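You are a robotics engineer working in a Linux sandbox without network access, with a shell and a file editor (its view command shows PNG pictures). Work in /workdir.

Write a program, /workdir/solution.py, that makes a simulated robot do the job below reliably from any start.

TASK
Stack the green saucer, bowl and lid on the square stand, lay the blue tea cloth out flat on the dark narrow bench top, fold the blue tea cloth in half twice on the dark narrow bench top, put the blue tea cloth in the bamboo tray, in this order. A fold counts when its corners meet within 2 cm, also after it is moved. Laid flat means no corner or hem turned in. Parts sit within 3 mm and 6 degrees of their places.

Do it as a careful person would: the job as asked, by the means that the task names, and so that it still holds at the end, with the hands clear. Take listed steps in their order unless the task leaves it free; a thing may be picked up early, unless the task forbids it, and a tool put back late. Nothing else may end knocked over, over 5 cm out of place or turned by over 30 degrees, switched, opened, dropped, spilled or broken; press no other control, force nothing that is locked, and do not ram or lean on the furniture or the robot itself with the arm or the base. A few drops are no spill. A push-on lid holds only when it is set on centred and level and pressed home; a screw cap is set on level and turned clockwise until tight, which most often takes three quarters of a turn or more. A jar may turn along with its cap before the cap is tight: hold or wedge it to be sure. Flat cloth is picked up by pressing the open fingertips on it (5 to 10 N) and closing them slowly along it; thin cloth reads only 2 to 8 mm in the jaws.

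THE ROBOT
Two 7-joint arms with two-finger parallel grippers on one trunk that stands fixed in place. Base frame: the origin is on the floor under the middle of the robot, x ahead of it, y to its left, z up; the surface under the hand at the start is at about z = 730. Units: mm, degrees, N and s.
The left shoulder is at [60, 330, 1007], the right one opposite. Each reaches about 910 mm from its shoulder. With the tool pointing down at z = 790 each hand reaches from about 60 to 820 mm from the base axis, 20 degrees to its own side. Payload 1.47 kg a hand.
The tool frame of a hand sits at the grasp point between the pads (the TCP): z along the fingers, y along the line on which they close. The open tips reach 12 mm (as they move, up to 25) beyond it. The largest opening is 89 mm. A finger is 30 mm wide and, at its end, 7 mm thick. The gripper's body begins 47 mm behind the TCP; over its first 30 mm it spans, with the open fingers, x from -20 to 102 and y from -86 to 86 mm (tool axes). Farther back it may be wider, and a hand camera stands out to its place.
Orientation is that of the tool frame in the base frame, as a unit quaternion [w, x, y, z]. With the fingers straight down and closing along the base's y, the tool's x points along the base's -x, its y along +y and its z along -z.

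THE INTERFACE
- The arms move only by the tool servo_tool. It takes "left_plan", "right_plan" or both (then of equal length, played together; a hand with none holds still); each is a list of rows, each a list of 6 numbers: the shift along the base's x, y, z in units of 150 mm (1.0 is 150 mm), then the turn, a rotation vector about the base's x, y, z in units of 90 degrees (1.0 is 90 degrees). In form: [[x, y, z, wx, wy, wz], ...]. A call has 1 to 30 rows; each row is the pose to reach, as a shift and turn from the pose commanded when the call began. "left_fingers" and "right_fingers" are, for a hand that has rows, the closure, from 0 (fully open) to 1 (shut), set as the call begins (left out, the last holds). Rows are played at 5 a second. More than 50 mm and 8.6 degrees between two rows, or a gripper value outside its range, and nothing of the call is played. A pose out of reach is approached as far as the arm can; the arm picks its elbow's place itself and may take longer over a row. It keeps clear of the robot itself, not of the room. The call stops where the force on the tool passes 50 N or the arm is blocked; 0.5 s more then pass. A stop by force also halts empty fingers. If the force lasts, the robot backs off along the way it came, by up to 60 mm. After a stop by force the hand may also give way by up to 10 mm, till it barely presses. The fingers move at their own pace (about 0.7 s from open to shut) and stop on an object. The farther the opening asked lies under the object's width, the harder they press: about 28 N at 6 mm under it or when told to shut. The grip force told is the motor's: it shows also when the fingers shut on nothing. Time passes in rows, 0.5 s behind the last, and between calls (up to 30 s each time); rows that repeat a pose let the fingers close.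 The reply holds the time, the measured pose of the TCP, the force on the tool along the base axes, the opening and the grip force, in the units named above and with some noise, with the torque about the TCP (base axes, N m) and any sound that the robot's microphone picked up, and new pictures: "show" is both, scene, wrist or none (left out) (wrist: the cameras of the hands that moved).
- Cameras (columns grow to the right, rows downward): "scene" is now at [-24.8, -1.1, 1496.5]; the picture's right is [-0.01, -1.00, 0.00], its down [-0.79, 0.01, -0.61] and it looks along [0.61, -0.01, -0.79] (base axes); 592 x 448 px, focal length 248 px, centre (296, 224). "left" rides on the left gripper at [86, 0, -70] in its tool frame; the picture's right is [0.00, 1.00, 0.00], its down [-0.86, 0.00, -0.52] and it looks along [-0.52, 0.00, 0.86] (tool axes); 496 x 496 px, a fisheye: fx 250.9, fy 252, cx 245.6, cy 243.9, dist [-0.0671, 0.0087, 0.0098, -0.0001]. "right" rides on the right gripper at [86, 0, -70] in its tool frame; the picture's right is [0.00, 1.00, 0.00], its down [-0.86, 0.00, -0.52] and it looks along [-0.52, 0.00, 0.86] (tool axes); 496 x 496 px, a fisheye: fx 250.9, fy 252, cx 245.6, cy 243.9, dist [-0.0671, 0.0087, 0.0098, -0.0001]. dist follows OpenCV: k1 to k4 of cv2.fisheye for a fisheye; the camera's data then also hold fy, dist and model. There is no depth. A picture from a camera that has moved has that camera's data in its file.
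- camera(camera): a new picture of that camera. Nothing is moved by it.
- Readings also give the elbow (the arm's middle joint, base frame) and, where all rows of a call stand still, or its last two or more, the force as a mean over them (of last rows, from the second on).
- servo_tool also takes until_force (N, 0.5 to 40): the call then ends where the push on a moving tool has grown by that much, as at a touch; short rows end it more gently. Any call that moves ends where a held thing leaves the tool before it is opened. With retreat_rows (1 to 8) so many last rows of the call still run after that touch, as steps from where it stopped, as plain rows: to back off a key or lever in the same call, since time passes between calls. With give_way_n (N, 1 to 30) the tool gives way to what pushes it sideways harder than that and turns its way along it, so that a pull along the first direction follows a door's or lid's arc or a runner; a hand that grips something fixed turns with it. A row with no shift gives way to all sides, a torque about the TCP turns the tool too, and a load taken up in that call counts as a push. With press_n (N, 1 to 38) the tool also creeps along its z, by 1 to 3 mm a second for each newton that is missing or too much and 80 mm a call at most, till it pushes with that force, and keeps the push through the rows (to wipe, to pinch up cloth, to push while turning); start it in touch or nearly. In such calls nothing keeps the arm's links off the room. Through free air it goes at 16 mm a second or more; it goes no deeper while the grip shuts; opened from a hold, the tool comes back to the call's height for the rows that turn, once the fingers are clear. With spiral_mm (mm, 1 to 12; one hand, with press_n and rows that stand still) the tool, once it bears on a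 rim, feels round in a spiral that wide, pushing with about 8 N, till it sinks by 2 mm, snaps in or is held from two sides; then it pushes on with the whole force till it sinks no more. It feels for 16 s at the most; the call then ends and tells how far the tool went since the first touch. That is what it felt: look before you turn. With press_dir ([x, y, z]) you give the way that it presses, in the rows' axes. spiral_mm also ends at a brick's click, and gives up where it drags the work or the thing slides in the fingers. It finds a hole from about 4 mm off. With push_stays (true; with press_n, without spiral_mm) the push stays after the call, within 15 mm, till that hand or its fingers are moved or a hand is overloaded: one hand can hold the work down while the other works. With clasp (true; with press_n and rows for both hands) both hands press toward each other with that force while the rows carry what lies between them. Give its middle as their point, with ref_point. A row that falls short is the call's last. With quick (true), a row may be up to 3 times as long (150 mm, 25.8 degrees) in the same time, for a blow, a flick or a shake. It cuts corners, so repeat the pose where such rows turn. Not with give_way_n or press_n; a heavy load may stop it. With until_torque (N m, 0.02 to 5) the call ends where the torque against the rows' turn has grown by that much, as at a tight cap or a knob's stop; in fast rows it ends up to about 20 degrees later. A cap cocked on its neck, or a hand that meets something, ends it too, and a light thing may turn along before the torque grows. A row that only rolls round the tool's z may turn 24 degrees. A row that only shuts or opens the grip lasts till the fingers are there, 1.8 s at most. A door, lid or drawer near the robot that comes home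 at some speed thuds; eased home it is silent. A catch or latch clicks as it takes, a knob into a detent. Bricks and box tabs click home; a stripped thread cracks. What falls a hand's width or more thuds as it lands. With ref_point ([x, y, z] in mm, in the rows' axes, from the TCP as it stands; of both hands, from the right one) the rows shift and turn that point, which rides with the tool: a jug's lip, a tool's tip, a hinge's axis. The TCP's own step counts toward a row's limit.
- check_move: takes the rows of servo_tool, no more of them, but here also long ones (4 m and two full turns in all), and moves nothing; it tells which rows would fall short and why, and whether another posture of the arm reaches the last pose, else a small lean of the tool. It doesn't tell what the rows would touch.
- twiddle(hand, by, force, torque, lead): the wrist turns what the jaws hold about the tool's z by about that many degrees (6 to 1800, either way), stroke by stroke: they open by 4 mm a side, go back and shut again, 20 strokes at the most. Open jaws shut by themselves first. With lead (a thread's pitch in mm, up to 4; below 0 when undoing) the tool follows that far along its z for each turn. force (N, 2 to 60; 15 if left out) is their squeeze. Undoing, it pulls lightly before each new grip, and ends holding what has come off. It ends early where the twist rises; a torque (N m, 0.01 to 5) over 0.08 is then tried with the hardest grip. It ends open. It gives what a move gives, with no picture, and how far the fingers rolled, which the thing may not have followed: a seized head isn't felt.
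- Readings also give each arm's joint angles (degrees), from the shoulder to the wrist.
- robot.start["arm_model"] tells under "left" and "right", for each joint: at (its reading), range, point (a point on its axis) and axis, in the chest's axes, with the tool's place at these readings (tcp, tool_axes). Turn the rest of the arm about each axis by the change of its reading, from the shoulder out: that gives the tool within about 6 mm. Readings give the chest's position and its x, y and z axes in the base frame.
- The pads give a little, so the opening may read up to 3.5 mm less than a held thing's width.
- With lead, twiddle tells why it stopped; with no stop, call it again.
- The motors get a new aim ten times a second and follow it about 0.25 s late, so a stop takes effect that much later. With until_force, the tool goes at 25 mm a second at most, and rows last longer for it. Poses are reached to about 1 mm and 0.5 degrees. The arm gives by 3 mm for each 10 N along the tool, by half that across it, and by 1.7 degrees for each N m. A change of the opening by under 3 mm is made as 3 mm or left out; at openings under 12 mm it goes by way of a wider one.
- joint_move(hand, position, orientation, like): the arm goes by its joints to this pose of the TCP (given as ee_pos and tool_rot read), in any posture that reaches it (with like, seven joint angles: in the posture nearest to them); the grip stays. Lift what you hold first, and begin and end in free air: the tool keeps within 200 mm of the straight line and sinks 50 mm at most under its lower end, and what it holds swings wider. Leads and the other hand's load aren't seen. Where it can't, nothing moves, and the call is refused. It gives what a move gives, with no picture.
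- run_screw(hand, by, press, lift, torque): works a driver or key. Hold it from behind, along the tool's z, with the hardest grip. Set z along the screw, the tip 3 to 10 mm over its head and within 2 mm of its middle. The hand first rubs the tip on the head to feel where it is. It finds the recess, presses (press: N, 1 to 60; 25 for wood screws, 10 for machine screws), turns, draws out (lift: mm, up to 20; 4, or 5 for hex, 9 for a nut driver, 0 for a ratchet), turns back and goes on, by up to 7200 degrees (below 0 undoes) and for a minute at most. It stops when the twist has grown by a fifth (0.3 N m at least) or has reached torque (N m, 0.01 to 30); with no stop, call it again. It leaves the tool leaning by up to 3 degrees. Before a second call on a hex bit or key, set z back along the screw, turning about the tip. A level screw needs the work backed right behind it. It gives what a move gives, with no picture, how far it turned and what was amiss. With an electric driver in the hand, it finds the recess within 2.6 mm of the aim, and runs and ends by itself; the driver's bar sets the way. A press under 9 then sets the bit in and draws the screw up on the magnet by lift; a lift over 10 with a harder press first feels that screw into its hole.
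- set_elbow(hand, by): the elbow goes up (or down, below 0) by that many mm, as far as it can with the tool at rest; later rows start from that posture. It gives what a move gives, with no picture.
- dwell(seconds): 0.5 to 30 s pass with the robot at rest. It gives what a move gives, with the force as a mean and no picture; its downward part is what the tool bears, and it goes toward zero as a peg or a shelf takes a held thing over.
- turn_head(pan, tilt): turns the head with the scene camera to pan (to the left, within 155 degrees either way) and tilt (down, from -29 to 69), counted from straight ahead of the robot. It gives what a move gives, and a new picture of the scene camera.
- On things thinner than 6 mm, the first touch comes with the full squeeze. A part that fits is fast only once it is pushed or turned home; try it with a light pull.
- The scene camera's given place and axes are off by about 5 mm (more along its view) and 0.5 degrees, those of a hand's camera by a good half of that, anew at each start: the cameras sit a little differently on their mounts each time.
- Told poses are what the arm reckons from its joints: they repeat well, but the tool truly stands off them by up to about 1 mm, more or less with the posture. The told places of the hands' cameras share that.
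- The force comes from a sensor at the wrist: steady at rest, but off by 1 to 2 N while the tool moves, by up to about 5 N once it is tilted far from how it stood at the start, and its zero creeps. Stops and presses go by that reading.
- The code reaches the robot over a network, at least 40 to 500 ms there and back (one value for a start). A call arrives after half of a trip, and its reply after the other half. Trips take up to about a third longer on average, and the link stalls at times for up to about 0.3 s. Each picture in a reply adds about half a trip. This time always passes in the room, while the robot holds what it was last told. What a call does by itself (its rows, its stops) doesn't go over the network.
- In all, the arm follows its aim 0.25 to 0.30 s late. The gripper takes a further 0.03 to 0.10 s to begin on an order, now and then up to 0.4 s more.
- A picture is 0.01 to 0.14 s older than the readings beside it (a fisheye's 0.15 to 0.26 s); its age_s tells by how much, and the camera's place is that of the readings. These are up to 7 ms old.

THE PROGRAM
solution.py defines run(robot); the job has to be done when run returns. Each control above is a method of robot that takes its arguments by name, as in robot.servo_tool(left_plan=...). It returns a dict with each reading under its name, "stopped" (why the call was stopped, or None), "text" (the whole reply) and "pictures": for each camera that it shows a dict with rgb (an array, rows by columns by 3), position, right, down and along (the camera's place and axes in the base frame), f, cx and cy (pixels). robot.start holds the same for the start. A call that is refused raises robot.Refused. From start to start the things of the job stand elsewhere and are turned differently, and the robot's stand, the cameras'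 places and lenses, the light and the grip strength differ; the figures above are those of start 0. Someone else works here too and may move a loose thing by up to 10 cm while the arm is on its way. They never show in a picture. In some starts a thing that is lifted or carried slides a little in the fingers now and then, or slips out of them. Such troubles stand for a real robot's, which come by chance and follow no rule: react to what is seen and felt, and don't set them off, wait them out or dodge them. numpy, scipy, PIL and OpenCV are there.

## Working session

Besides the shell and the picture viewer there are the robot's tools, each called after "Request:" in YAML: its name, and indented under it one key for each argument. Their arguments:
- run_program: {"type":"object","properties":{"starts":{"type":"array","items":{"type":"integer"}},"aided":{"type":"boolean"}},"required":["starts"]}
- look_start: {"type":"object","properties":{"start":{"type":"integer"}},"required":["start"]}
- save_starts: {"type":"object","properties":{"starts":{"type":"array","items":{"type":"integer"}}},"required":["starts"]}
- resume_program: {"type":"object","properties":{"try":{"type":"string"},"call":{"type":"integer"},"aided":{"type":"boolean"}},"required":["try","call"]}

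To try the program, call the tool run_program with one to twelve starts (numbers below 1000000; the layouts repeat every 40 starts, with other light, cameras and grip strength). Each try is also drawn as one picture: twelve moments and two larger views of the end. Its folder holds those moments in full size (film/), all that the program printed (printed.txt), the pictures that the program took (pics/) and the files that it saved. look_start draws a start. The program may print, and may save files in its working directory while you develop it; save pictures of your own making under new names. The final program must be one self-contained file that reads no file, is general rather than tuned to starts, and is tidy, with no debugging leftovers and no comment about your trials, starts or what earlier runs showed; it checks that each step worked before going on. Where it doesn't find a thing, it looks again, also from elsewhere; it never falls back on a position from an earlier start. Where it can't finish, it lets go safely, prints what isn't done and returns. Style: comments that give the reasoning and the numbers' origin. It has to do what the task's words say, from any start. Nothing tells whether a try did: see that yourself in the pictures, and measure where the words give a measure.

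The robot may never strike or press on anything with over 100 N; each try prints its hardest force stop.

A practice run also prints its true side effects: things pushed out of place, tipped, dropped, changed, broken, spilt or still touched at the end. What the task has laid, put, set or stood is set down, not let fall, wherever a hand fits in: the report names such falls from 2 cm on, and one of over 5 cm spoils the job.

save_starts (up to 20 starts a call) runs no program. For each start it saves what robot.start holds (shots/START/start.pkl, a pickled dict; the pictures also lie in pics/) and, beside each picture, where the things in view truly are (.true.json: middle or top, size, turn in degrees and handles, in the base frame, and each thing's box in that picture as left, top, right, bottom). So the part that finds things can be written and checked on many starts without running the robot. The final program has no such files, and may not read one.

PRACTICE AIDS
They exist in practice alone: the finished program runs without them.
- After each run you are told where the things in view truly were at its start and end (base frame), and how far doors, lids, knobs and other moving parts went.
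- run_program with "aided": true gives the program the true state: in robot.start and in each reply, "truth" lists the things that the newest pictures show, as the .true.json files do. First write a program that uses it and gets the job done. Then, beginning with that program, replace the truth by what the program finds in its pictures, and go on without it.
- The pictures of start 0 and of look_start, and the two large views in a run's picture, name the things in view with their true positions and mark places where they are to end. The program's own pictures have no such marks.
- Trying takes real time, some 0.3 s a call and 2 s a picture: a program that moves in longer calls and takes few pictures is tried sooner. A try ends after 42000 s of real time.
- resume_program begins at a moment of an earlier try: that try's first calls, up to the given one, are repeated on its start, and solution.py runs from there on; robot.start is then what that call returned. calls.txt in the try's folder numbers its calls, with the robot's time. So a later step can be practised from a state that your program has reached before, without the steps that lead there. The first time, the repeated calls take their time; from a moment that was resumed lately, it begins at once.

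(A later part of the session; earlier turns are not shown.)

View /workdir/v/a.png

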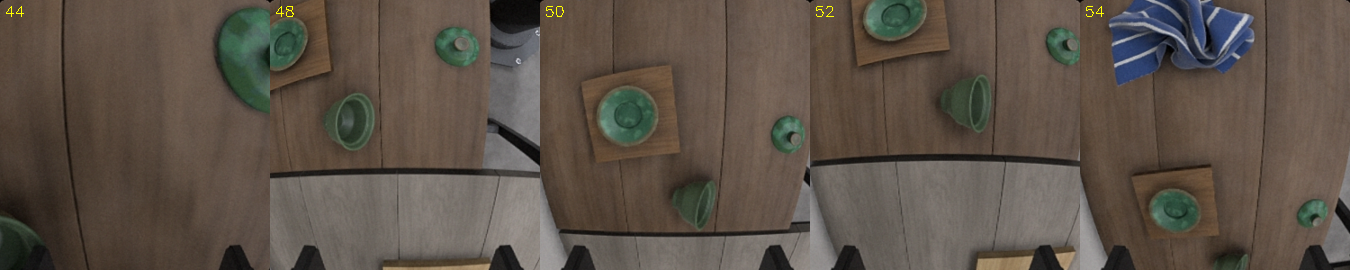

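```bash
cd /workdir; ls; wc -l src/*.py; cat mk.sh; cat src/a_core.py
```

```text
__pycache__
cv.py
dev
dl.sh
hg.py
hv.py
kin.py
last.sh
lay.py
lp.py
mk.sh
mont.py
pics
pr.sh
pv.py
runs
shots
show.py
sm.py
sm.sh
solution.py
src
src_old1
src_old2
start0
t10.py
t11.py
t12.py
t13.py
t14.py
t15.py
t16.py
t17.py
t18.py
t2.py
t3.py
t4.py
t5.py
t6.py
t7.py
t8.py
t9.py
tab.py
tv.py
v
  224 src/a_core.py
  121 src/b_view.py
  140 src/c_find.py
  144 src/d_cloth.py
  146 src/e_bench.py
  245 src/f_stack.py
  155 src/g_hands.py
  270 src/h_spread.py
  186 src/i_fold.py
   69 src/j_job.py
   90 src/z_log.py
 1790 total
#!/bin/bash
# mk.sh NAME [run_dir call]
cat src/[a-y]_*.py src/z_log.py dev/$1.py > solution.py
if [ -n "$2" ]; then python3 - >> solution.py <<P
import pickle,json
s=pickle.load(open('runs/$2/states.pkl','rb'))[$3]; s['n']=$3
print('STATE='+json.dumps(s,default=float))
P
else echo "STATE=None" >> solution.py; fi
python3 -m py_compile solution.py
"""Stack a tea set, then spread, fold and put away a tea cloth.

Lengths are in mm, angles in degrees and forces in N, all in the base frame.
"""
from typing import NamedTuple

import cv2
import numpy as np
from scipy import ndimage
from scipy.optimize import minimize
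from scipy.spatial.transform import Rotation

HANDS = ("left", "right")
OTHER = {"left": "right", "right": "left"}
SIDE = {"left": 1, "right": -1}
SHOULDER = {"left": np.array([60.0, 330.0]), "right": np.array([60.0, -330.0])}
BENCH_Z = 730.0
BENCH_DEPTH = 447.0         # from the front edge to the wall behind
MAX_GAP = 89.0
TIP = 25.0                  # nearly shut fingertips end this far beyond the TCP
CAMERA = (86.0, 0.0, -70.0)  # in the tool frame
UPRIGHT_REACH = 700.0       # from the shoulder with the tool upright: 649 of arm + 76 of wrist, less a reserve
WRIST_HEIGHT = 272.0        # from the fingertips back to the wrist's bend


class Failed(Exception):
    """A step could not be done; the message says which and why."""


def unit(angle):
    """Level unit vector at this bearing."""
    return np.array([np.cos(np.radians(angle)), np.sin(np.radians(angle))])


def bearing(vector):
    return float(np.degrees(np.arctan2(vector[1], vector[0])))


def wrap(angle, period=360.0):
    return (angle + period / 2) % period - period / 2


def norm(vector):
    return np.linalg.norm(vector, axis=-1)


# ---------------------------------------------------------------- moving the arms

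def pose(xy, z, yaw, lean=(0.0, 0.0)):
    """A hand's pose: the point between the fingertips, the yaw and the lean.

    At yaw 0 the jaws close along y and the camera is on the robot's side. Yaw
    is not wrapped, so a move turns the way that the last joint allows. Lean is
    a level vector: where the fingers point, and by how many degrees.
    """
    return np.array([xy[0], xy[1], z, yaw, lean[0], lean[1]], float)


def raised(p, by):
    return p + [0, 0, by, 0, 0, 0]


def axes_of(p):
    """The tool's axes, as columns, at this pose."""
    turn = Rotation.from_rotvec([p[5], -p[4], 0], degrees=True) * Rotation.from_euler("z", p[3], degrees=True)
    return turn.as_matrix() @ np.diag([-1.0, 1.0, -1.0])


def tcp_of(p):
    return p[:3] - TIP * axes_of(p)[:, 2]


def yaw_range(hand, xy):
    """Yaws that the last joint allows: all but those that point the camera at the shoulder."""
    out = bearing(np.asarray(xy) - SHOULDER[hand])
    return (out + 12, out + 348) if hand == "left" else (out - 348, out - 12)


def least_lean(hand, xy, z):
    """The way out from the shoulder, and the least lean that way (below 0: inward) at which a point is reached."""
    out = np.asarray(xy) - SHOULDER[hand]
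    # A raised wrist leaves less of the arm's 649 mm for the level reach.
    lost = 649 - np.sqrt(max(649 ** 2 - (z + WRIST_HEIGHT - 1007) ** 2, 0))
    missing = norm(out) + lost - UPRIGHT_REACH
    return out / norm(out), np.degrees(np.arcsin(np.clip(missing / (WRIST_HEIGHT - 25 * np.sign(missing)), -1, 0.6)))


def lean_to_reach(hand, xy, z=BENCH_Z):
    out, least = least_lean(hand, xy, z)
    return out * max(least, 0)


def within_reach(hand, p):
    """The pose, leaned outward as much more as it takes to reach it."""
    out, least = least_lean(hand, p[:2], p[2])
    return pose(p, p[2], p[3], p[4:] + out * max(least - p[4:] @ out, 0))


def short_by(gap):
    """How much less far than TIP the fingertips reach at an opening: they swing out on an arc."""
    return 13 * (gap / MAX_GAP) ** 3


def balls(hand, p, gap):
    """Middles and radii of balls that enclose a hand and its forearm. The elbow stays above the shoulder."""
    own = np.array([(0, -gap / 2, 5, 25), (0, gap / 2, 5, 25), (0, -20 - gap / 3, -45, 35), (0, 20 + gap / 3, -45, 35),
                    (45, 0, -75, 40), (85, 0, -80, 38), (0, 0, -100, 50), (0, 0, -150, 50), (0, 0, -200, 50), (0, 0, -247, 50)])
    middles = tcp_of(p) + own[:, :3] @ axes_of(p).T
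    forearm = np.linspace(middles[-1], (100, 270 * SIDE[hand], 1290), 8)[1:5]
    return np.vstack([middles, forearm]), np.append(own[:, 3], [60] * len(forearm))


def apart(poses, gaps):
    """The distance between the two arms at these poses and openings."""
    (left, left_radii), (right, right_radii) = (balls(hand, poses[hand], gaps[hand]) for hand in HANDS)
    return (norm(left[:, None] - right) - left_radii[:, None] - right_radii).min()


class Arms:
    """Moves the hands through lists of poses and keeps the newest readings."""

    def __init__(self, robot):
        self.robot = robot
        self.readings = dict(robot.start)
        self.at = {}
        for hand in HANDS:
            # The last joint's sign tells at which end of its range the hand starts.
            wound = self.readings[hand + "_joint angles"][6] > 0
            self.at[hand] = pose((0, 0), 0, 360.0 * SIDE[hand] * wound)
            self.sync(hand)

    def gap(self, hand):
        return self.readings[hand + "_finger_gap"]

    def push(self, hand):
        """Upward force on the tool."""
        return self.readings[hand + "_contact_force"][2]

    def axes(self, hand):
        w, x, y, z = self.readings[hand + "_tool_rot"]
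        return Rotation.from_quat([x, y, z, w]).as_matrix()

    def measured(self, hand):
        axes = self.axes(hand)
        level = axes[:2, 2]
        lean = level / max(norm(level), 1e-9) * np.degrees(np.arccos(np.clip(-axes[2, 2], -1, 1)))
        upright = Rotation.from_rotvec([lean[1], -lean[0], 0], degrees=True).inv().as_matrix() @ axes
        yaw = self.at[hand][3] + wrap(bearing(-upright[:2, 0]) - self.at[hand][3])
        tip = np.array(self.readings[hand + "_ee_pos"]) + TIP * axes[:, 2]
        return pose(tip, tip[2], yaw, lean)

    def sync(self, hand):
        self.at[hand] = self.measured(hand)

    def _rows(self, ways, step):
        """Cut the ways into rows within the limits of 50 mm and 8.6 degrees, the hands in step."""
        rows = {hand: [] for hand in ways}
        last = {hand: self.at[hand] for hand in ways}
        for targets in zip(*ways.values()):
            count = 1
            for hand, target in zip(ways, targets):
                change = target - last[hand]
                turn = abs(change[3]) + norm(change[4:])
                count = max(count, np.ceil(norm(change[:3]) / step), np.ceil(turn / 8.2))
            for hand, target in zip(ways, targets):
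                rows[hand] += list(np.linspace(last[hand], target, int(count) + 1)[1:])
                last[hand] = target
        return rows

    def _plan(self, hand, rows):
        origin, axes = tcp_of(self.at[hand]), axes_of(self.at[hand])
        return [[*((tcp_of(p) - origin) / 150).tolist(),
                 *(Rotation.from_matrix(axes_of(p) @ axes.T).as_rotvec(degrees=True) / 90).tolist()] for p in rows]

    def _would_meet(self, rows):
        """Whether the rows bring the arms too near. The robot's own check lets a hand run into the other arm."""
        gaps = {hand: self.gap(hand) for hand in HANDS}
        least = min(15, apart(self.at, gaps) - 3)
        return any(apart({**self.at, **dict(zip(rows, poses))}, gaps) < least for poses in zip(*rows.values()))

    def move(self, ways, step=40.0, gap=None, hold=0, **options):
        """Play {hand: [poses]} at `step` mm a row. Returns why it ended early, or None."""
        rows = self._rows(ways, step)
        if self._would_meet(rows):
            return "the arms would meet"
        rows = {hand: r + r[-1:] * hold for hand, r in rows.items()}
        while any(rows.values()):
            # A rotation vector can't tell a turn of over half a circle, so long turns take more calls.
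            count = min(sum(abs(p[3] - self.at[hand][3]) < 150 for p in r[:30]) for hand, r in rows.items())
            call = dict(options)
            for hand in rows:
                call[hand + "_plan"] = self._plan(hand, rows[hand][:count])
                if gap is not None:
                    call[hand + "_fingers"] = float(np.clip(1 - gap / MAX_GAP, 0, 1))
            reply = self.robot.servo_tool(**call)
            self.readings.update(reply)
            gap = None
            trouble = reply["stopped"] or ("out of reach" if "out of reach" in reply["text"] else None)
            for hand in rows:
                self.at[hand], rows[hand] = rows[hand][count - 1], rows[hand][count:]
                if trouble or "press_n" in options:
                    self.sync(hand)
            if trouble:
                return trouble
        return None

    def go(self, hand, *poses, **options):
        return self.move({hand: list(poses)}, **options)

    def stay(self, hands, rows, **options):
        return self.move({hand: [self.at[hand]] for hand in hands}, hold=rows - 1, **options)

    def twisted(self, hand):
        """Whether the upper arm has rolled far: left to itself, the elbow wanders till a joint meets its end."""
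        return abs(self.readings[hand + "_joint angles"][2]) > 70

    def settle_posture(self, hand, target):
        """Go to a pose by the joints, with the elbow up and the wrist unflipped: from there the whole bench is reached."""
        like = [20, -20, -20, 120, -10, 75, float(SIDE[hand] * target[3] - 180)]
        x, y, z, w = Rotation.from_matrix(axes_of(target)).as_quat()
        self.readings.update(self.robot.joint_move(
            hand=hand, position=tcp_of(target).tolist(), orientation=[w, x, y, z], like=like))
        self.at[hand] = target
        self.sync(hand)
```

```bash
cd /workdir; cat src/b_view.py src/d_cloth.py
```

```text
# ---------------------------------------------------------------- pictures

def tints(rgb):
    """Brightness, ln(R/G) and ln(B/G). Shade and exposure hardly change the two ratios."""
    r, g, b = np.moveaxis(np.log(cv2.GaussianBlur(rgb, (0, 0), 1.0) + 4), -1, 0)
    return (r + g + b) / 3, r - g, b - g


def at_height(xy, z):
    xy = np.asarray(xy, float)
    return np.concatenate([xy, np.broadcast_to(np.asarray(z, float)[..., None], xy.shape[:-1] + (1,))], -1)


def grid(centre, half, step):
    """Points in rows along x and columns along y."""
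    ticks = np.arange(-round(half / step), round(half / step) + 1) * step
    return np.stack(np.meshgrid(centre[0] + ticks, centre[1] + ticks, indexing="ij"), -1)


class View:
    """One picture of a hand's camera, with the place it was taken from.

    `offset` is how far the camera sits off its told place, along its own axes.
    """

    def __init__(self, picture, offset=(0.0, 0.0, 0.0)):
        self.picture = picture
        self.axes = np.array([picture["right"], picture["down"], picture["along"]], float)
        self.place = np.array(picture["position"], float) + np.asarray(offset) @ self.axes
        # The gripper's white body fills the foot of the picture and shows the colour cast.
        rgb = np.asarray(picture["rgb"], np.float32)
        white = np.median(rgb[440:470, 200:300].reshape(-1, 3), axis=0)
        self.rgb = rgb * (white.mean() / white)
        self.light, self.red, self.blue = tints(self.rgb)
        # Edges as complex numbers: twice the normal's direction, and a size that levels off toward 1.
        # Wood's grain is mostly in the brightness, so a change of hue counts for more.
        slopes = [np.dot([1j, 1], np.stack(np.gradient(c), 1)) for c in (self.light, 2.5 * self.red, 2.5 * self.blue)]
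        size = np.sqrt(sum(np.abs(s) ** 2 for s in slopes)) + 1e-6
        self.edges = sum(s ** 2 for s in slopes) / (size * (size + 0.06))

    def project(self, points):
        """Pixels (column, row) of base-frame points, by OpenCV's fisheye model."""
        pic = self.picture
        ray = (np.asarray(points, float) - self.place) @ self.axes.T
        across = np.maximum(norm(ray[..., :2]), 1e-9)
        angle = np.arctan2(across, ray[..., 2])
        bent = np.minimum(angle, 1.3)   # the polynomial means nothing outside the picture
        scale = angle * np.polyval([*pic["dist"][::-1], 1.0], bent ** 2) / across
        return np.stack([pic["cx"] + pic["f"] * ray[..., 0] * scale, pic["cy"] + pic["fy"] * ray[..., 1] * scale], -1)

    def sample(self, image, points):
        pixels = self.project(points)
        return ndimage.map_coordinates(image, [pixels[..., 1], pixels[..., 0]], order=1)

    def sees(self, points):
        """Whether points lie within the lens's circle and above row 280, where the fingers begin."""
        pixels = self.project(points)
        return (norm(pixels - 246) < 262) & (pixels.min(-1) > 1) & (pixels[..., 0] < 494) & (pixels[..., 1] < 280)

    def support(self, outline, places):
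        """How well an outline runs along the picture's edges, from -1 to 1, at each of these places."""
        points, tangents = outline
        points = np.asarray(places, float)[..., None, :] + points
        pixels = self.project(points)
        along = (self.project(points + tangents) - pixels) @ [1, 1j]
        edges = ndimage.map_coordinates(self.edges, [pixels[..., 1], pixels[..., 0]], order=1)
        return -np.real(edges * np.conj(along / np.abs(along)) ** 2).mean(-1)

    def fit(self, outline, near, within, depth=0.0):
        """The best place for an outline `within` so far of `near` (and `depth` in height), and its support."""
        step = max(norm(near - self.place) / 160, 1.1)    # a pixel and a half: finer than an edge is wide
        places = np.vstack([at_height(grid(near, within, step).reshape(-1, 2), near[2] + dz)
                            for dz in np.linspace(-depth, depth, 2 * int(depth / step) + 1)])
        best = places[np.argmax(self.support(outline, places))]
        free = np.eye(3)[:3 if depth else 2]
        shift, support = climb(lambda s: self.support(outline, best + s @ free), np.full(len(free), step))
        return best + shift @ free, support

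    def fit_tilted(self, outline, near):
        """Like `fit`, for a thing that may be tilted about its outline's middle: place, degrees of tilt, support."""
        middle = outline[0].mean(axis=0)

        def turned(tilt):
            turn = Rotation.from_rotvec([*tilt, 0], degrees=True)
            return turn.apply(outline[0] - middle) + middle, turn.apply(outline[1])

        best = near, 0.0, -1.0
        for tilt in [np.zeros(2), *(10 * unit(np.arange(0, 360, 60)).T)]:
            place = self.fit(turned(tilt), near, 10, depth=6)[0]
            change, support = climb(lambda c: self.support(turned(tilt + c[3:]), place + c[:3]), [1, 1, 1, 3, 3])
            if support > best[2] and abs(place[2] + change[2] - near[2]) < 12:
                best = place + change[:3], norm(tilt + change[3:]), support
            if support > 0.63:      # as good as a true fit gets
                break
        return best


def climb(score, steps):
    """The change of some parameters, from zero, that gives the nearest peak of a score; and that peak."""
    simplex = np.vstack([np.zeros(len(steps)), np.diag(steps)])
    found = minimize(lambda change: -score(change), simplex[0], method="Nelder-Mead",
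                     options={"initial_simplex": simplex, "xatol": 0.03, "fatol": 1e-4})
    return found.x, -found.fun


def circle(radius, z):
    """An outline: its points and their tangents."""
    angles = np.arange(0, 360, 6)
    return at_height(radius * unit(angles).T, z), at_height(unit(angles + 90).T, 0)


def square(width, yaw, z):
    sides = np.repeat(yaw + np.arange(0, 360, 90), 30)
    along = np.tile(np.linspace(-0.42, 0.42, 30), 4)    # short of the corners, which may be rounded
    return at_height(width * (unit(sides) / 2 + along * unit(sides + 90)).T, z), at_height(unit(sides + 90).T, 0)


def joined(*outlines):
    return tuple(np.concatenate(column) for column in zip(*outlines))


# ---------------------------------------------------------------- finding the cloth

FULL = 280.0            # the cloth's side when it is quite smooth
CLOTH = 270.0           # and with the crinkles that it has from lying in a heap
HALF = FULL / 2
FLAT = CLOTH + 8        # the outline in a picture takes in the cloth's thickness and some blur
PITCH = CLOTH / 8       # of the white stripes; the first runs along one edge, so the opposite edge is plain


def line_through(points):
    """A line as a point and a direction."""
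    return points.mean(0), np.linalg.svd(points - points.mean(0), full_matrices=False)[2][0]


def crossing(a, b):
    return a[0] + a[1] * np.linalg.lstsq(np.column_stack([a[1], -b[1]]), b[0] - a[0], rcond=None)[0][0]


class Corner(NamedTuple):
    """A tip of the cloth's outline."""
    place: np.ndarray
    sides: np.ndarray   # directions of the two sides, away from the tip: onward round the outline, and back
    arc: float          # how far round the outline it lies
    likeness: float     # to a real corner, from 0 to 1; a fold can make a tip too
    crossed: int        # the side on which the stripes end
    striped: bool       # whether a stripe runs along the other side


class Cloth:
    """The cloth's outline, anticlockwise at 1 mm steps, as one picture shows it at height z."""

    def __init__(self, view, outline, z, whole):
        self.view, self.outline, self.z, self.whole = view, outline, z, whole
        self.middle = (outline.min(0) + outline.max(0)) / 2
        self.corners, self.dent = self.four_sides()
        near_right, far_right, far_left, near_left = self.corners
        self.depths = norm(np.array([far_left - near_left, far_right - near_right]))
        self.widths = norm(np.array([near_left - near_right, far_left - far_right]))
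        self.diagonals = norm(self.corners[:2] - self.corners[2:])
        self.yaw = bearing(far_left + far_right - near_left - near_right)

    def four_sides(self):
        """The four-sided figure that fits the outline, anticlockwise from its near right corner; and the
        farthest that it is from the outline, which a corner or a piece of hem turned in makes large."""
        centre, _, yaw = cv2.minAreaRect(self.outline.astype(np.float32))
        axes = unit(wrap(yaw, 90) + np.array([0, 90])).T
        own = (self.outline - centre) @ axes.T
        own /= np.abs(own).max(0)
        lines = []
        for axis, way in ((0, -1), (1, -1), (0, 1), (1, 1)):
            run = self.outline[(way * own[:, axis] > np.abs(own[:, 1 - axis])) & (np.abs(own[:, 1 - axis]) < 0.8)]
            if len(run) < 20:
                return centre + 50 * unit(np.arange(225, 585, 90)).T, np.inf
            lines.append(line_through(run))
        corners = np.array([crossing(lines[i], lines[(i + 1) % 4]) for i in range(4)])
        border = np.linspace(corners, np.roll(corners, 1, 0), 30).reshape(-1, 1, 2)
        return corners, norm(border - self.outline).min(1).max()

    def measures(self, depth, width, within, dent):
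        """Whether it is a rectangle of this size along x and y."""
        return (self.whole and self.dent < dent and np.ptp(self.diagonals) < 2.5 * within
                and np.abs([self.depths - depth, self.widths - width]).max() < within)

    def is_flat(self):
        return self.measures(FLAT, FLAT, within=8, dent=7.5)

    def is_halved(self):
        """Whether it is a neat strip, along y or along x. What overhangs the front edge is not in the outline."""
        return (self.measures(HALF + 3, FULL + 1, within=9, dent=9)
                or self.measures(FULL - 16, HALF + 3, within=25, dent=9) and np.abs(self.widths - HALF - 3).max() < 9)

    def is_quartered(self):
        """Whether it is a neat packet. A layer that is out by 2 cm makes it at least 1 cm longer."""
        return self.measures(HALF + 4, HALF + 4, within=9, dent=10)

    def shows_in(self, view):
        """Whether another picture has the cloth where this one has it."""
        along = np.gradient(self.outline, axis=0)
        inward = along[:, ::-1] * [-1, 1]
        agree = []
        for way in (1, -1):
            points = at_height(self.outline + 12 * way * inward, self.z)
            points = points[view.sees(points)]
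            agree += list((view.sample(view.red - view.blue, points) < 0.12) == (way > 0))
        return len(agree) < 40 or np.mean(agree) > 0.8

    def tips(self):
        """The outline's tips, each compared with the stripes of a real corner."""
        count = len(self.outline)
        onward, back = (np.roll(self.outline, shift, 0) - self.outline for shift in (-16, 16))
        angle = np.degrees(np.angle((back @ [1, 1j]) / (onward @ [1, 1j]))) % 360
        sharpest = (angle == ndimage.minimum_filter1d(angle, 33, mode="wrap")) & (angle < 150)
        tips = []
        for i in np.flatnonzero(sharpest):
            lines = [line_through(self.outline[(i + way * np.arange(4, 28)) % count]) for way in (1, -1)]
            sides = np.array([side * np.sign(side @ (point - self.outline[i])) for point, side in lines])
            opening = np.degrees(np.arccos(np.clip(sides[0] @ sides[1], -1, 1)))
            if 35 < opening < 140:
                place = crossing(*lines)
                likeness, crossed, striped = max((self.likeness(place, sides, crossed, striped), crossed, striped)
                                                 for crossed in (0, 1) for striped in (False, True))
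                squareness = np.exp(-((opening - 90) / 40) ** 2 - (norm(place - self.outline[i]) / 12) ** 2)
                tips.append(Corner(place, sides, i, max(likeness, 0) * squareness, crossed, striped))
        return tips

    def likeness(self, place, sides, crossed, striped):
        """Correlation of the pattern near a tip with one kind of corner, allowing for some crumpling."""
        u, v = np.meshgrid(np.arange(3.0, 48), np.arange(3.0, 26, 2))
        best = -1.0
        for skew in np.arange(-0.3, 0.31, 0.15):
            points = place + (u + skew * v * u / PITCH)[..., None] * sides[crossed] + v[..., None] * sides[1 - crossed]
            # In green the bench is as dark as the blue, so only a stripe is bright.
            white = self.view.sample(self.view.rgb[..., 1], at_height(points, self.z))
            for second in np.arange(-6, 4.1, 2) + (PITCH + 2.5 if striped else PITCH - 2.5):
                pattern = np.exp(-((u - second) / 4) ** 2) + striped * np.exp(-((u - 2.5) / 4) ** 2)
                best = max(best, np.corrcoef(white.ravel(), pattern.ravel())[0, 1])
        return best


def find_cloth(view, wall, z=BENCH_Z + 1):
    """The largest blue patch with its white stripes, or None."""
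    points, free = bench_points(view, wall, z, 1.0)
    warm, light = view.sample(view.red - view.blue, points), view.sample(view.light, points)
    blue = free & (warm < -0.12) & (view.sample(view.blue, points) > 0.1)
    brown = free & (warm > 0.18)
    if not (blue.any() and brown.any()):
        return None
    near_blue = ndimage.binary_dilation(blue, iterations=7)
    white = free & near_blue & (warm < 0.5 * np.median(warm[brown])) & (light > np.median(light[brown]) - 0.3)
    mask = ndimage.binary_opening(ndimage.binary_closing(blue | white, iterations=2), iterations=2)
    contours = cv2.findContours(mask.astype(np.uint8), cv2.RETR_EXTERNAL, cv2.CHAIN_APPROX_NONE)[0]
    cells = max(contours, key=cv2.contourArea, default=np.zeros((1, 1, 2), np.int32))
    if cv2.contourArea(cells) < 3000:
        return None
    rim = points[cells[:, 0, 1], cells[:, 0, 0]]
    whole = all(view.sees(rim + [*(5 * unit(angle)), 0]).all() for angle in (0, 90, 180, 270))
    rim = ndimage.gaussian_filter1d(rim[:, :2], 1.5, axis=0, mode="wrap")
    if cv2.contourArea(rim.astype(np.float32), oriented=True) < 0:
        rim = rim[::-1]
    arc = np.cumsum(norm(rim - np.roll(rim, 1, 0)))
    steps = np.arange(arc[0], arc[-1])
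    return Cloth(view, np.stack([np.interp(steps, arc, column) for column in rim.T], -1), z, whole)
```

```bash
cd /workdir; cat src/e_bench.py src/g_hands.py
```

```text
# ---------------------------------------------------------------- working over the bench

class Bench:
    """The arms, their cameras, and what has been found on the bench so far."""

    TRAVEL_Z = 850.0        # fingertips clear the finished stack (810) and the heap of cloth

    def __init__(self, robot):
        self.robot = robot
        self.arms = Arms(robot)
        self.offset = {hand: np.zeros(3) for hand in HANDS}
        self.wall = np.inf
        self.stand = self.tray = None
        self.parts = {}

    @property
    def edge(self):
        return self.wall - BENCH_DEPTH

    # ---- keeping clear

    def room(self, hand, p, gap=MAX_GAP, ignore=None):
        """The least margin in mm that a pose leaves to the wall, the tea set and the ends of the arm's ranges."""
        finger = gap / 2
        hull = np.array([(x, side * y, z) for side in (-1, 1) for x, y, z in (
            (-15, finger + 8, 20), (15, finger + 8, 20), (0, finger + 22, -20),       # fingers
            (-20, 86, -47), (-20, 0, -47), (40, 86, -47), (102, 86, -47), (102, 0, -47),   # body
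            (115, 30, -90), (-50, 30, -130))])                                        # camera, wrist
        points = tcp_of(p) + hull @ axes_of(p).T
        margins = [self.wall - points[:, 0].max()]
        for part, place in self.parts.items():
            if part is not ignore:
                margins.append(np.maximum(norm(points[:, :2] - place[:2]) - part.radius,
                                          points[:, 2] - place[2] - part.height).min())
        low, high = yaw_range(hand, p[:2])
        # Three mm for a degree: the joint's end may be neared, the furniture may not.
        margins.append(20 + 3 * min(p[3] - low, high - p[3]))
        return min(margins)

    def best_yaw(self, hand, poses_at, liked, **options):
        """The yaw nearest to `liked` of those at which all of poses_at(yaw) have room."""
        def worth(yaw):
            return min(25, *(self.room(hand, p, **options) for p in poses_at(yaw))) - abs(yaw - liked) / 100
        return max(SIDE[hand] * np.arange(-40.0, 400.0, 5.0), key=worth)

    def travel(self, hand, target, z=TRAVEL_Z, **options):
        """Go to a pose at height z or above; the hand turns only where it is well off the wall."""
        here = self.arms.at[hand]
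        z = max(z, min(here[2], target[2]))
        ends = [raised(p, max(z - p[2], 0)) for p in (here, target)]
        if abs(target[3] - here[3]) > 10:
            back = [p - [max(p[0] - self.wall + 150, 0), 0, 0, 0, 0, 0] for p in ends]
            ends[1:1] = back
        way = [within_reach(hand, p) for p in ends] + [target]
        trouble = self.arms.go(hand, *way, hold=1, **options)
        if trouble == "out of reach":
            trouble = self.arms.go(hand, *way[-2:], hold=1)
        return trouble

    def park(self, hand):
        """Take a hand out of the other's way and view."""
        here = self.arms.at[hand]
        rest = pose((400, 380 * SIDE[hand]), 970, SIDE[hand] * np.clip(SIDE[hand] * here[3], 60, 300))
        if norm((here - rest)[:3]) > 5:
            self.travel(hand, rest, z=900)
            self.arms.settle_posture(hand, rest)

    # ---- looking

    def picture(self, hand):
        return View(self.robot.camera(camera=hand)["pictures"][hand], self.offset[hand])

    def look(self, hand, xy, z, yaw=None, ahead=10):
        """A picture of a place from fingertip height z. The view is freest 10 degrees ahead of straight down."""
        past = CAMERA[0] - np.tan(np.radians(ahead)) * (z + TIP - CAMERA[2] - BENCH_Z)

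        def poses_at(yaw):
            return [within_reach(hand, pose(np.asarray(xy[:2]) + unit(yaw) * past, z, yaw))]

        yaw = self.best_yaw(hand, poses_at, self.arms.at[hand][3] if yaw is None else yaw)
        self.travel(hand, poses_at(yaw)[0])
        return self.picture(hand)

    def search(self, hand, name, find, near=None):
        """Look for a thing where it was, and then from above all along the hand's side of the bench."""
        lookouts = [(min(self.wall - 240, 660), SIDE[hand] * y) for y in (280, 420, 140, 0, 560)]
        for xy in ([] if near is None else [near]) + lookouts:
            found = find(self.look(hand, xy, 940, 90 * SIDE[hand]))
            if found is not None:
                return found
        raise Failed(f"the {name} was not found")

    def calibrate(self, hand, thing, outline_at, z):
        """Measure the camera's offset on a square thing, and return where that is.

        From opposite yaws a sideways offset shifts the thing opposite ways, and
        an offset in height changes its size.
        """
        views, seen = [], []
        first = self.arms.at[hand][3]
        for yaw in sorted((90 * SIDE[hand], 270 * SIDE[hand]), key=lambda yaw: abs(yaw - first)):
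            views.append(self.look(hand, thing.place, z, yaw))
            place, support = views[-1].fit(outline_at(thing.yaw), thing.place, 10, depth=9)
            if support < 0.4:
                return None
            seen.append(place - thing.place)
        terms = np.vstack([np.hstack([np.eye(3)[:, :2], -view.axes.T]) for view in views])
        solution = np.linalg.lstsq(terms, np.concatenate(seen), rcond=None)[0]
        self.offset[hand] = self.offset[hand] + solution[2:]
        return Square(thing.place + [solution[0], solution[1], 0], thing.yaw)

    def measure(self, hand, name, find, outline_at, z):
        """Find a square thing and calibrate on it; start over if it is moved meanwhile."""
        for _ in range(3):
            thing = self.calibrate(hand, self.search(hand, name, lambda view: find(view, self.wall)), outline_at, z)
            if thing is not None:
                return thing
        raise Failed(f"the {name} could not be measured")

    def survey(self):
        """Bring the arms into a known posture and find the bench, the tray, the stand and the parts."""
        self.arms.move({hand: [pose((350, 280 * SIDE[hand]), 1000, self.arms.at[hand][3])] for hand in HANDS})
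        for hand in HANDS:
            self.arms.settle_posture(hand, pose((380, 330 * SIDE[hand]), 1000, 90 * SIDE[hand]))
        wall = find_wall(self.picture("left")) or find_wall(self.picture("right")) \
            or find_wall(self.look("left", (420, 150), 960))
        if wall is None:
            raise Failed("the bench was not found")
        self.wall = wall
        self.tray = self.measure("right", "tray", find_tray, tray_outline, 900)
        self.wall = find_wall(self.picture("right")) or wall
        self.park("right")
        self.stand = self.measure("left", "stand", find_stand, stand_outline, 850)
        view = self.look("left", (self.wall - 240, self.stand.place[1] + 110), 940, 90)
        for part in PARTS:
            place = find_part(view, self.wall, part, self.stand.place)
            self.parts[part] = self.search_part(part) if place is None else place

    def search_part(self, part):
        return self.search("left", part.name, lambda view: find_part(view, self.wall, part, self.stand.place),
                           self.parts.get(part))

    def locate_tray(self):
        self.tray = self.search("right", "tray", lambda view: find_tray(view, self.wall), self.tray.place)


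# ---------------------------------------------------------------- handling the cloth

LAYING_YAW = {"left": 90.0, "right": -270.0}    # jaws along x, and both cameras on the side away from the stack
PINCH_OPENING = 36.0


class Disturbed(Exception):
    """The cloth was moved, missed or lost in the middle of a step: it has to be looked at again."""


class Spoilt(Exception):
    """A fold has gone wrong: the cloth has to be laid flat again."""


def splay(span):
    """How far two hands at this distance have to lean away from each other to keep their wrists apart."""
    return np.clip((160 - span) / 3.5, 0, 12)


def outside(points, thing, width):
    """How far the nearest of some points is outside a square thing."""
    own = (np.asarray(points)[..., :2] - thing.place[:2]) @ unit(thing.yaw + np.array([0, 90]))
    return np.abs(own).max(-1).min() - width / 2


class ClothHands:
    """What the hands can do with the cloth."""

    def __init__(self, bench):
        self.bench = bench
        self.arms = bench.arms
        self.expected = None    # about where the cloth is

    def lane(self):
        """The y range that is free between the tray and the stand."""
        def half(thing, width):
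            return width / 2 * np.abs(unit(thing.yaw)).sum()
        tray, stand = self.bench.tray, self.bench.stand
        return tray.place[1] + half(tray, TRAY_WIDTH), stand.place[1] - half(stand, STAND_WIDTH)

    def room(self, hand, p, gap):
        """Like Bench.room, for fingers that go down to the bench: they also have to miss the stand and the tray."""
        bench = self.bench
        tips = p[:2] + np.array([(x, y * (gap / 2 + 8)) for x in (-15, 15) for y in (-1, 1)]) @ axes_of(p)[:2, :2].T
        return min(bench.room(hand, p, gap), 8 + outside(tips, bench.stand, STAND_WIDTH),
                   8 + outside(tips, bench.tray, TRAY_WIDTH), 10 + tips[:, 0].min() - bench.edge)

    def see(self, hand, z=BENCH_Z + 1, height=940):
        """The cloth's whole outline, seen from above."""
        bench = self.bench
        bench.park(OTHER[hand])
        if self.arms.twisted(hand):
            bench.park(hand)
        if self.expected is None:
            self.expected = np.array([bench.wall - 200, np.mean(self.lane())])
        for _ in range(3):
            cloth = find_cloth(bench.look(hand, self.expected, height, LAYING_YAW[hand]), bench.wall, z)
            if cloth is None:
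                cloth = bench.search(hand, "cloth", lambda view: find_cloth(view, bench.wall, z))
            self.expected, height = cloth.middle, 950
            if cloth.whole:
                break
        dev_cloth(cloth)  # DEV
        return cloth

    def move(self, ways, **options):
        trouble = self.arms.move(ways, **options)
        if trouble:
            raise Disturbed(trouble)

    def follow(self, stops, **options):
        """Move both hands in their planes of y through stops of (mm from the front edge, height, lean along x)."""
        at, edge = self.arms.at, self.bench.edge
        aside = splay(at["left"][1] - at["right"][1])
        self.move({hand: [within_reach(hand, pose((edge + x, at[hand][1]), BENCH_Z + z, at[hand][3], (lean, -SIDE[hand] * aside)))
                          for x, z, lean in stops] for hand in HANDS}, **options)

    def touch(self, poses, opening, force, seen=None):
        """Bring the fingertips down on the cloth and press. Two hands turn well apart, and then close in.

        If a smooth cloth was `seen`, a last picture from just above it has to agree; a heap gives way too soon for that.
        """
        if min(self.bench.room(hand, p, opening) for hand, p in poses.items()) < 0:
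            raise Disturbed("there is no room for the hands")
        over = {hand: within_reach(hand, raised(p, 110)) for hand, p in poses.items()}
        wide = max(150 - norm((poses["left"] - poses["right"])[:2]) / 2, 0) if len(poses) == 2 else 0
        for hand, p in over.items():
            if self.bench.travel(hand, within_reach(hand, p + [0, SIDE[hand] * wide, 0, 0, 0, 0]), gap=opening):
                raise Disturbed("a hand did not get over the cloth")
        self.move({hand: [over[hand], raised(p, 9 - short_by(opening))] for hand, p in poses.items()}, step=25, hold=1)
        if seen and not seen.shows_in(self.bench.picture(next(iter(poses)))):
            raise Disturbed("the cloth was moved")
        self.press(poses, force)

    def press(self, hands, force):
        """A light press creeps slowly, so wait till it is felt."""
        for _ in range(4):
            self.arms.stay(hands, 6, press_n=force, push_stays=True)
            if all(self.arms.push(hand) > 0.6 * force for hand in hands):
                return
        raise Disturbed("the fingers did not get down to the cloth")

    def slide(self, shifts, force, turns=None, step=9):
        """Draw the cloth over the bench under the pressing fingertips, which grip it better than the bench does."""
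        self.move({hand: [within_reach(hand, self.arms.at[hand] + [*shift, 0, turns[hand] if turns else 0, 0, 0])]
                   for hand, shift in shifts.items()}, step=step, press_n=force)
        self.withdraw(shifts)

    def pinch(self, poses, seen=None):
        """Gather a pleat between the fingertips under pressure, and shut them wholly after a little rise."""
        arms = self.arms
        self.touch(poses, PINCH_OPENING, 7, seen)
        arms.stay(poses, 4, press_n=7, gap=0)
        arms.move({hand: [raised(arms.at[hand], 4)] for hand in poses}, hold=2, gap=0)
        for hand in poses:
            arms.sync(hand)
        dev_state('pinched')  # DEV
        self.check_held(poses)

    def holds(self, hand):
        return 0.8 < self.arms.gap(hand) < 14

    def check_held(self, hands):
        if not all(self.holds(hand) for hand in hands):
            raise Disturbed("the fingers are empty")

    def withdraw(self, hands):
        at = self.arms.at
        self.arms.move({hand: [raised(at[hand], 40), within_reach(hand, raised(at[hand], 130))] for hand in hands}, step=25)

    def trail(self, hand):
        """Lay down a cloth that one hand holds. Drawn over the front edge, it doesn't bunch."""
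        edge, lane, yaw = self.bench.edge, np.mean(self.lane()), self.arms.at[hand][3]
        yaw = np.clip(yaw, yaw_range(hand, (edge + 260, lane))[0] + 25, yaw_range(hand, (edge, lane))[1] - 25)
        stops = [(120, 330), (10, 330), (10, 215), (110, 135), (240, 60), (270, 20)]
        self.arms.go(hand, within_reach(hand, pose(self.arms.at[hand], BENCH_Z + 250, self.arms.at[hand][3])),
                     *[within_reach(hand, pose((edge + x, lane), BENCH_Z + z, yaw)) for x, z in stops], step=22, hold=1)
        self.arms.stay([hand], 4, gap=40)
        self.withdraw([hand])
        self.expected = np.array([edge + 150, lane])

    def let_go(self):
        """After a mishap, set down on the bench whatever is still held, and raise the hands."""
        arms, bench = self.arms, self.bench
        lifted = [hand for hand in HANDS if self.holds(hand) and arms.at[hand][2] > BENCH_Z + 30][:1]
        for hand in HANDS:
            if hand not in lifted:
                arms.stay([hand], 3, gap=40)
                if arms.at[hand][2] < bench.TRAVEL_Z:
                    self.withdraw([hand])
        for hand in lifted:
            bench.park(OTHER[hand])
            self.trail(hand)
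```

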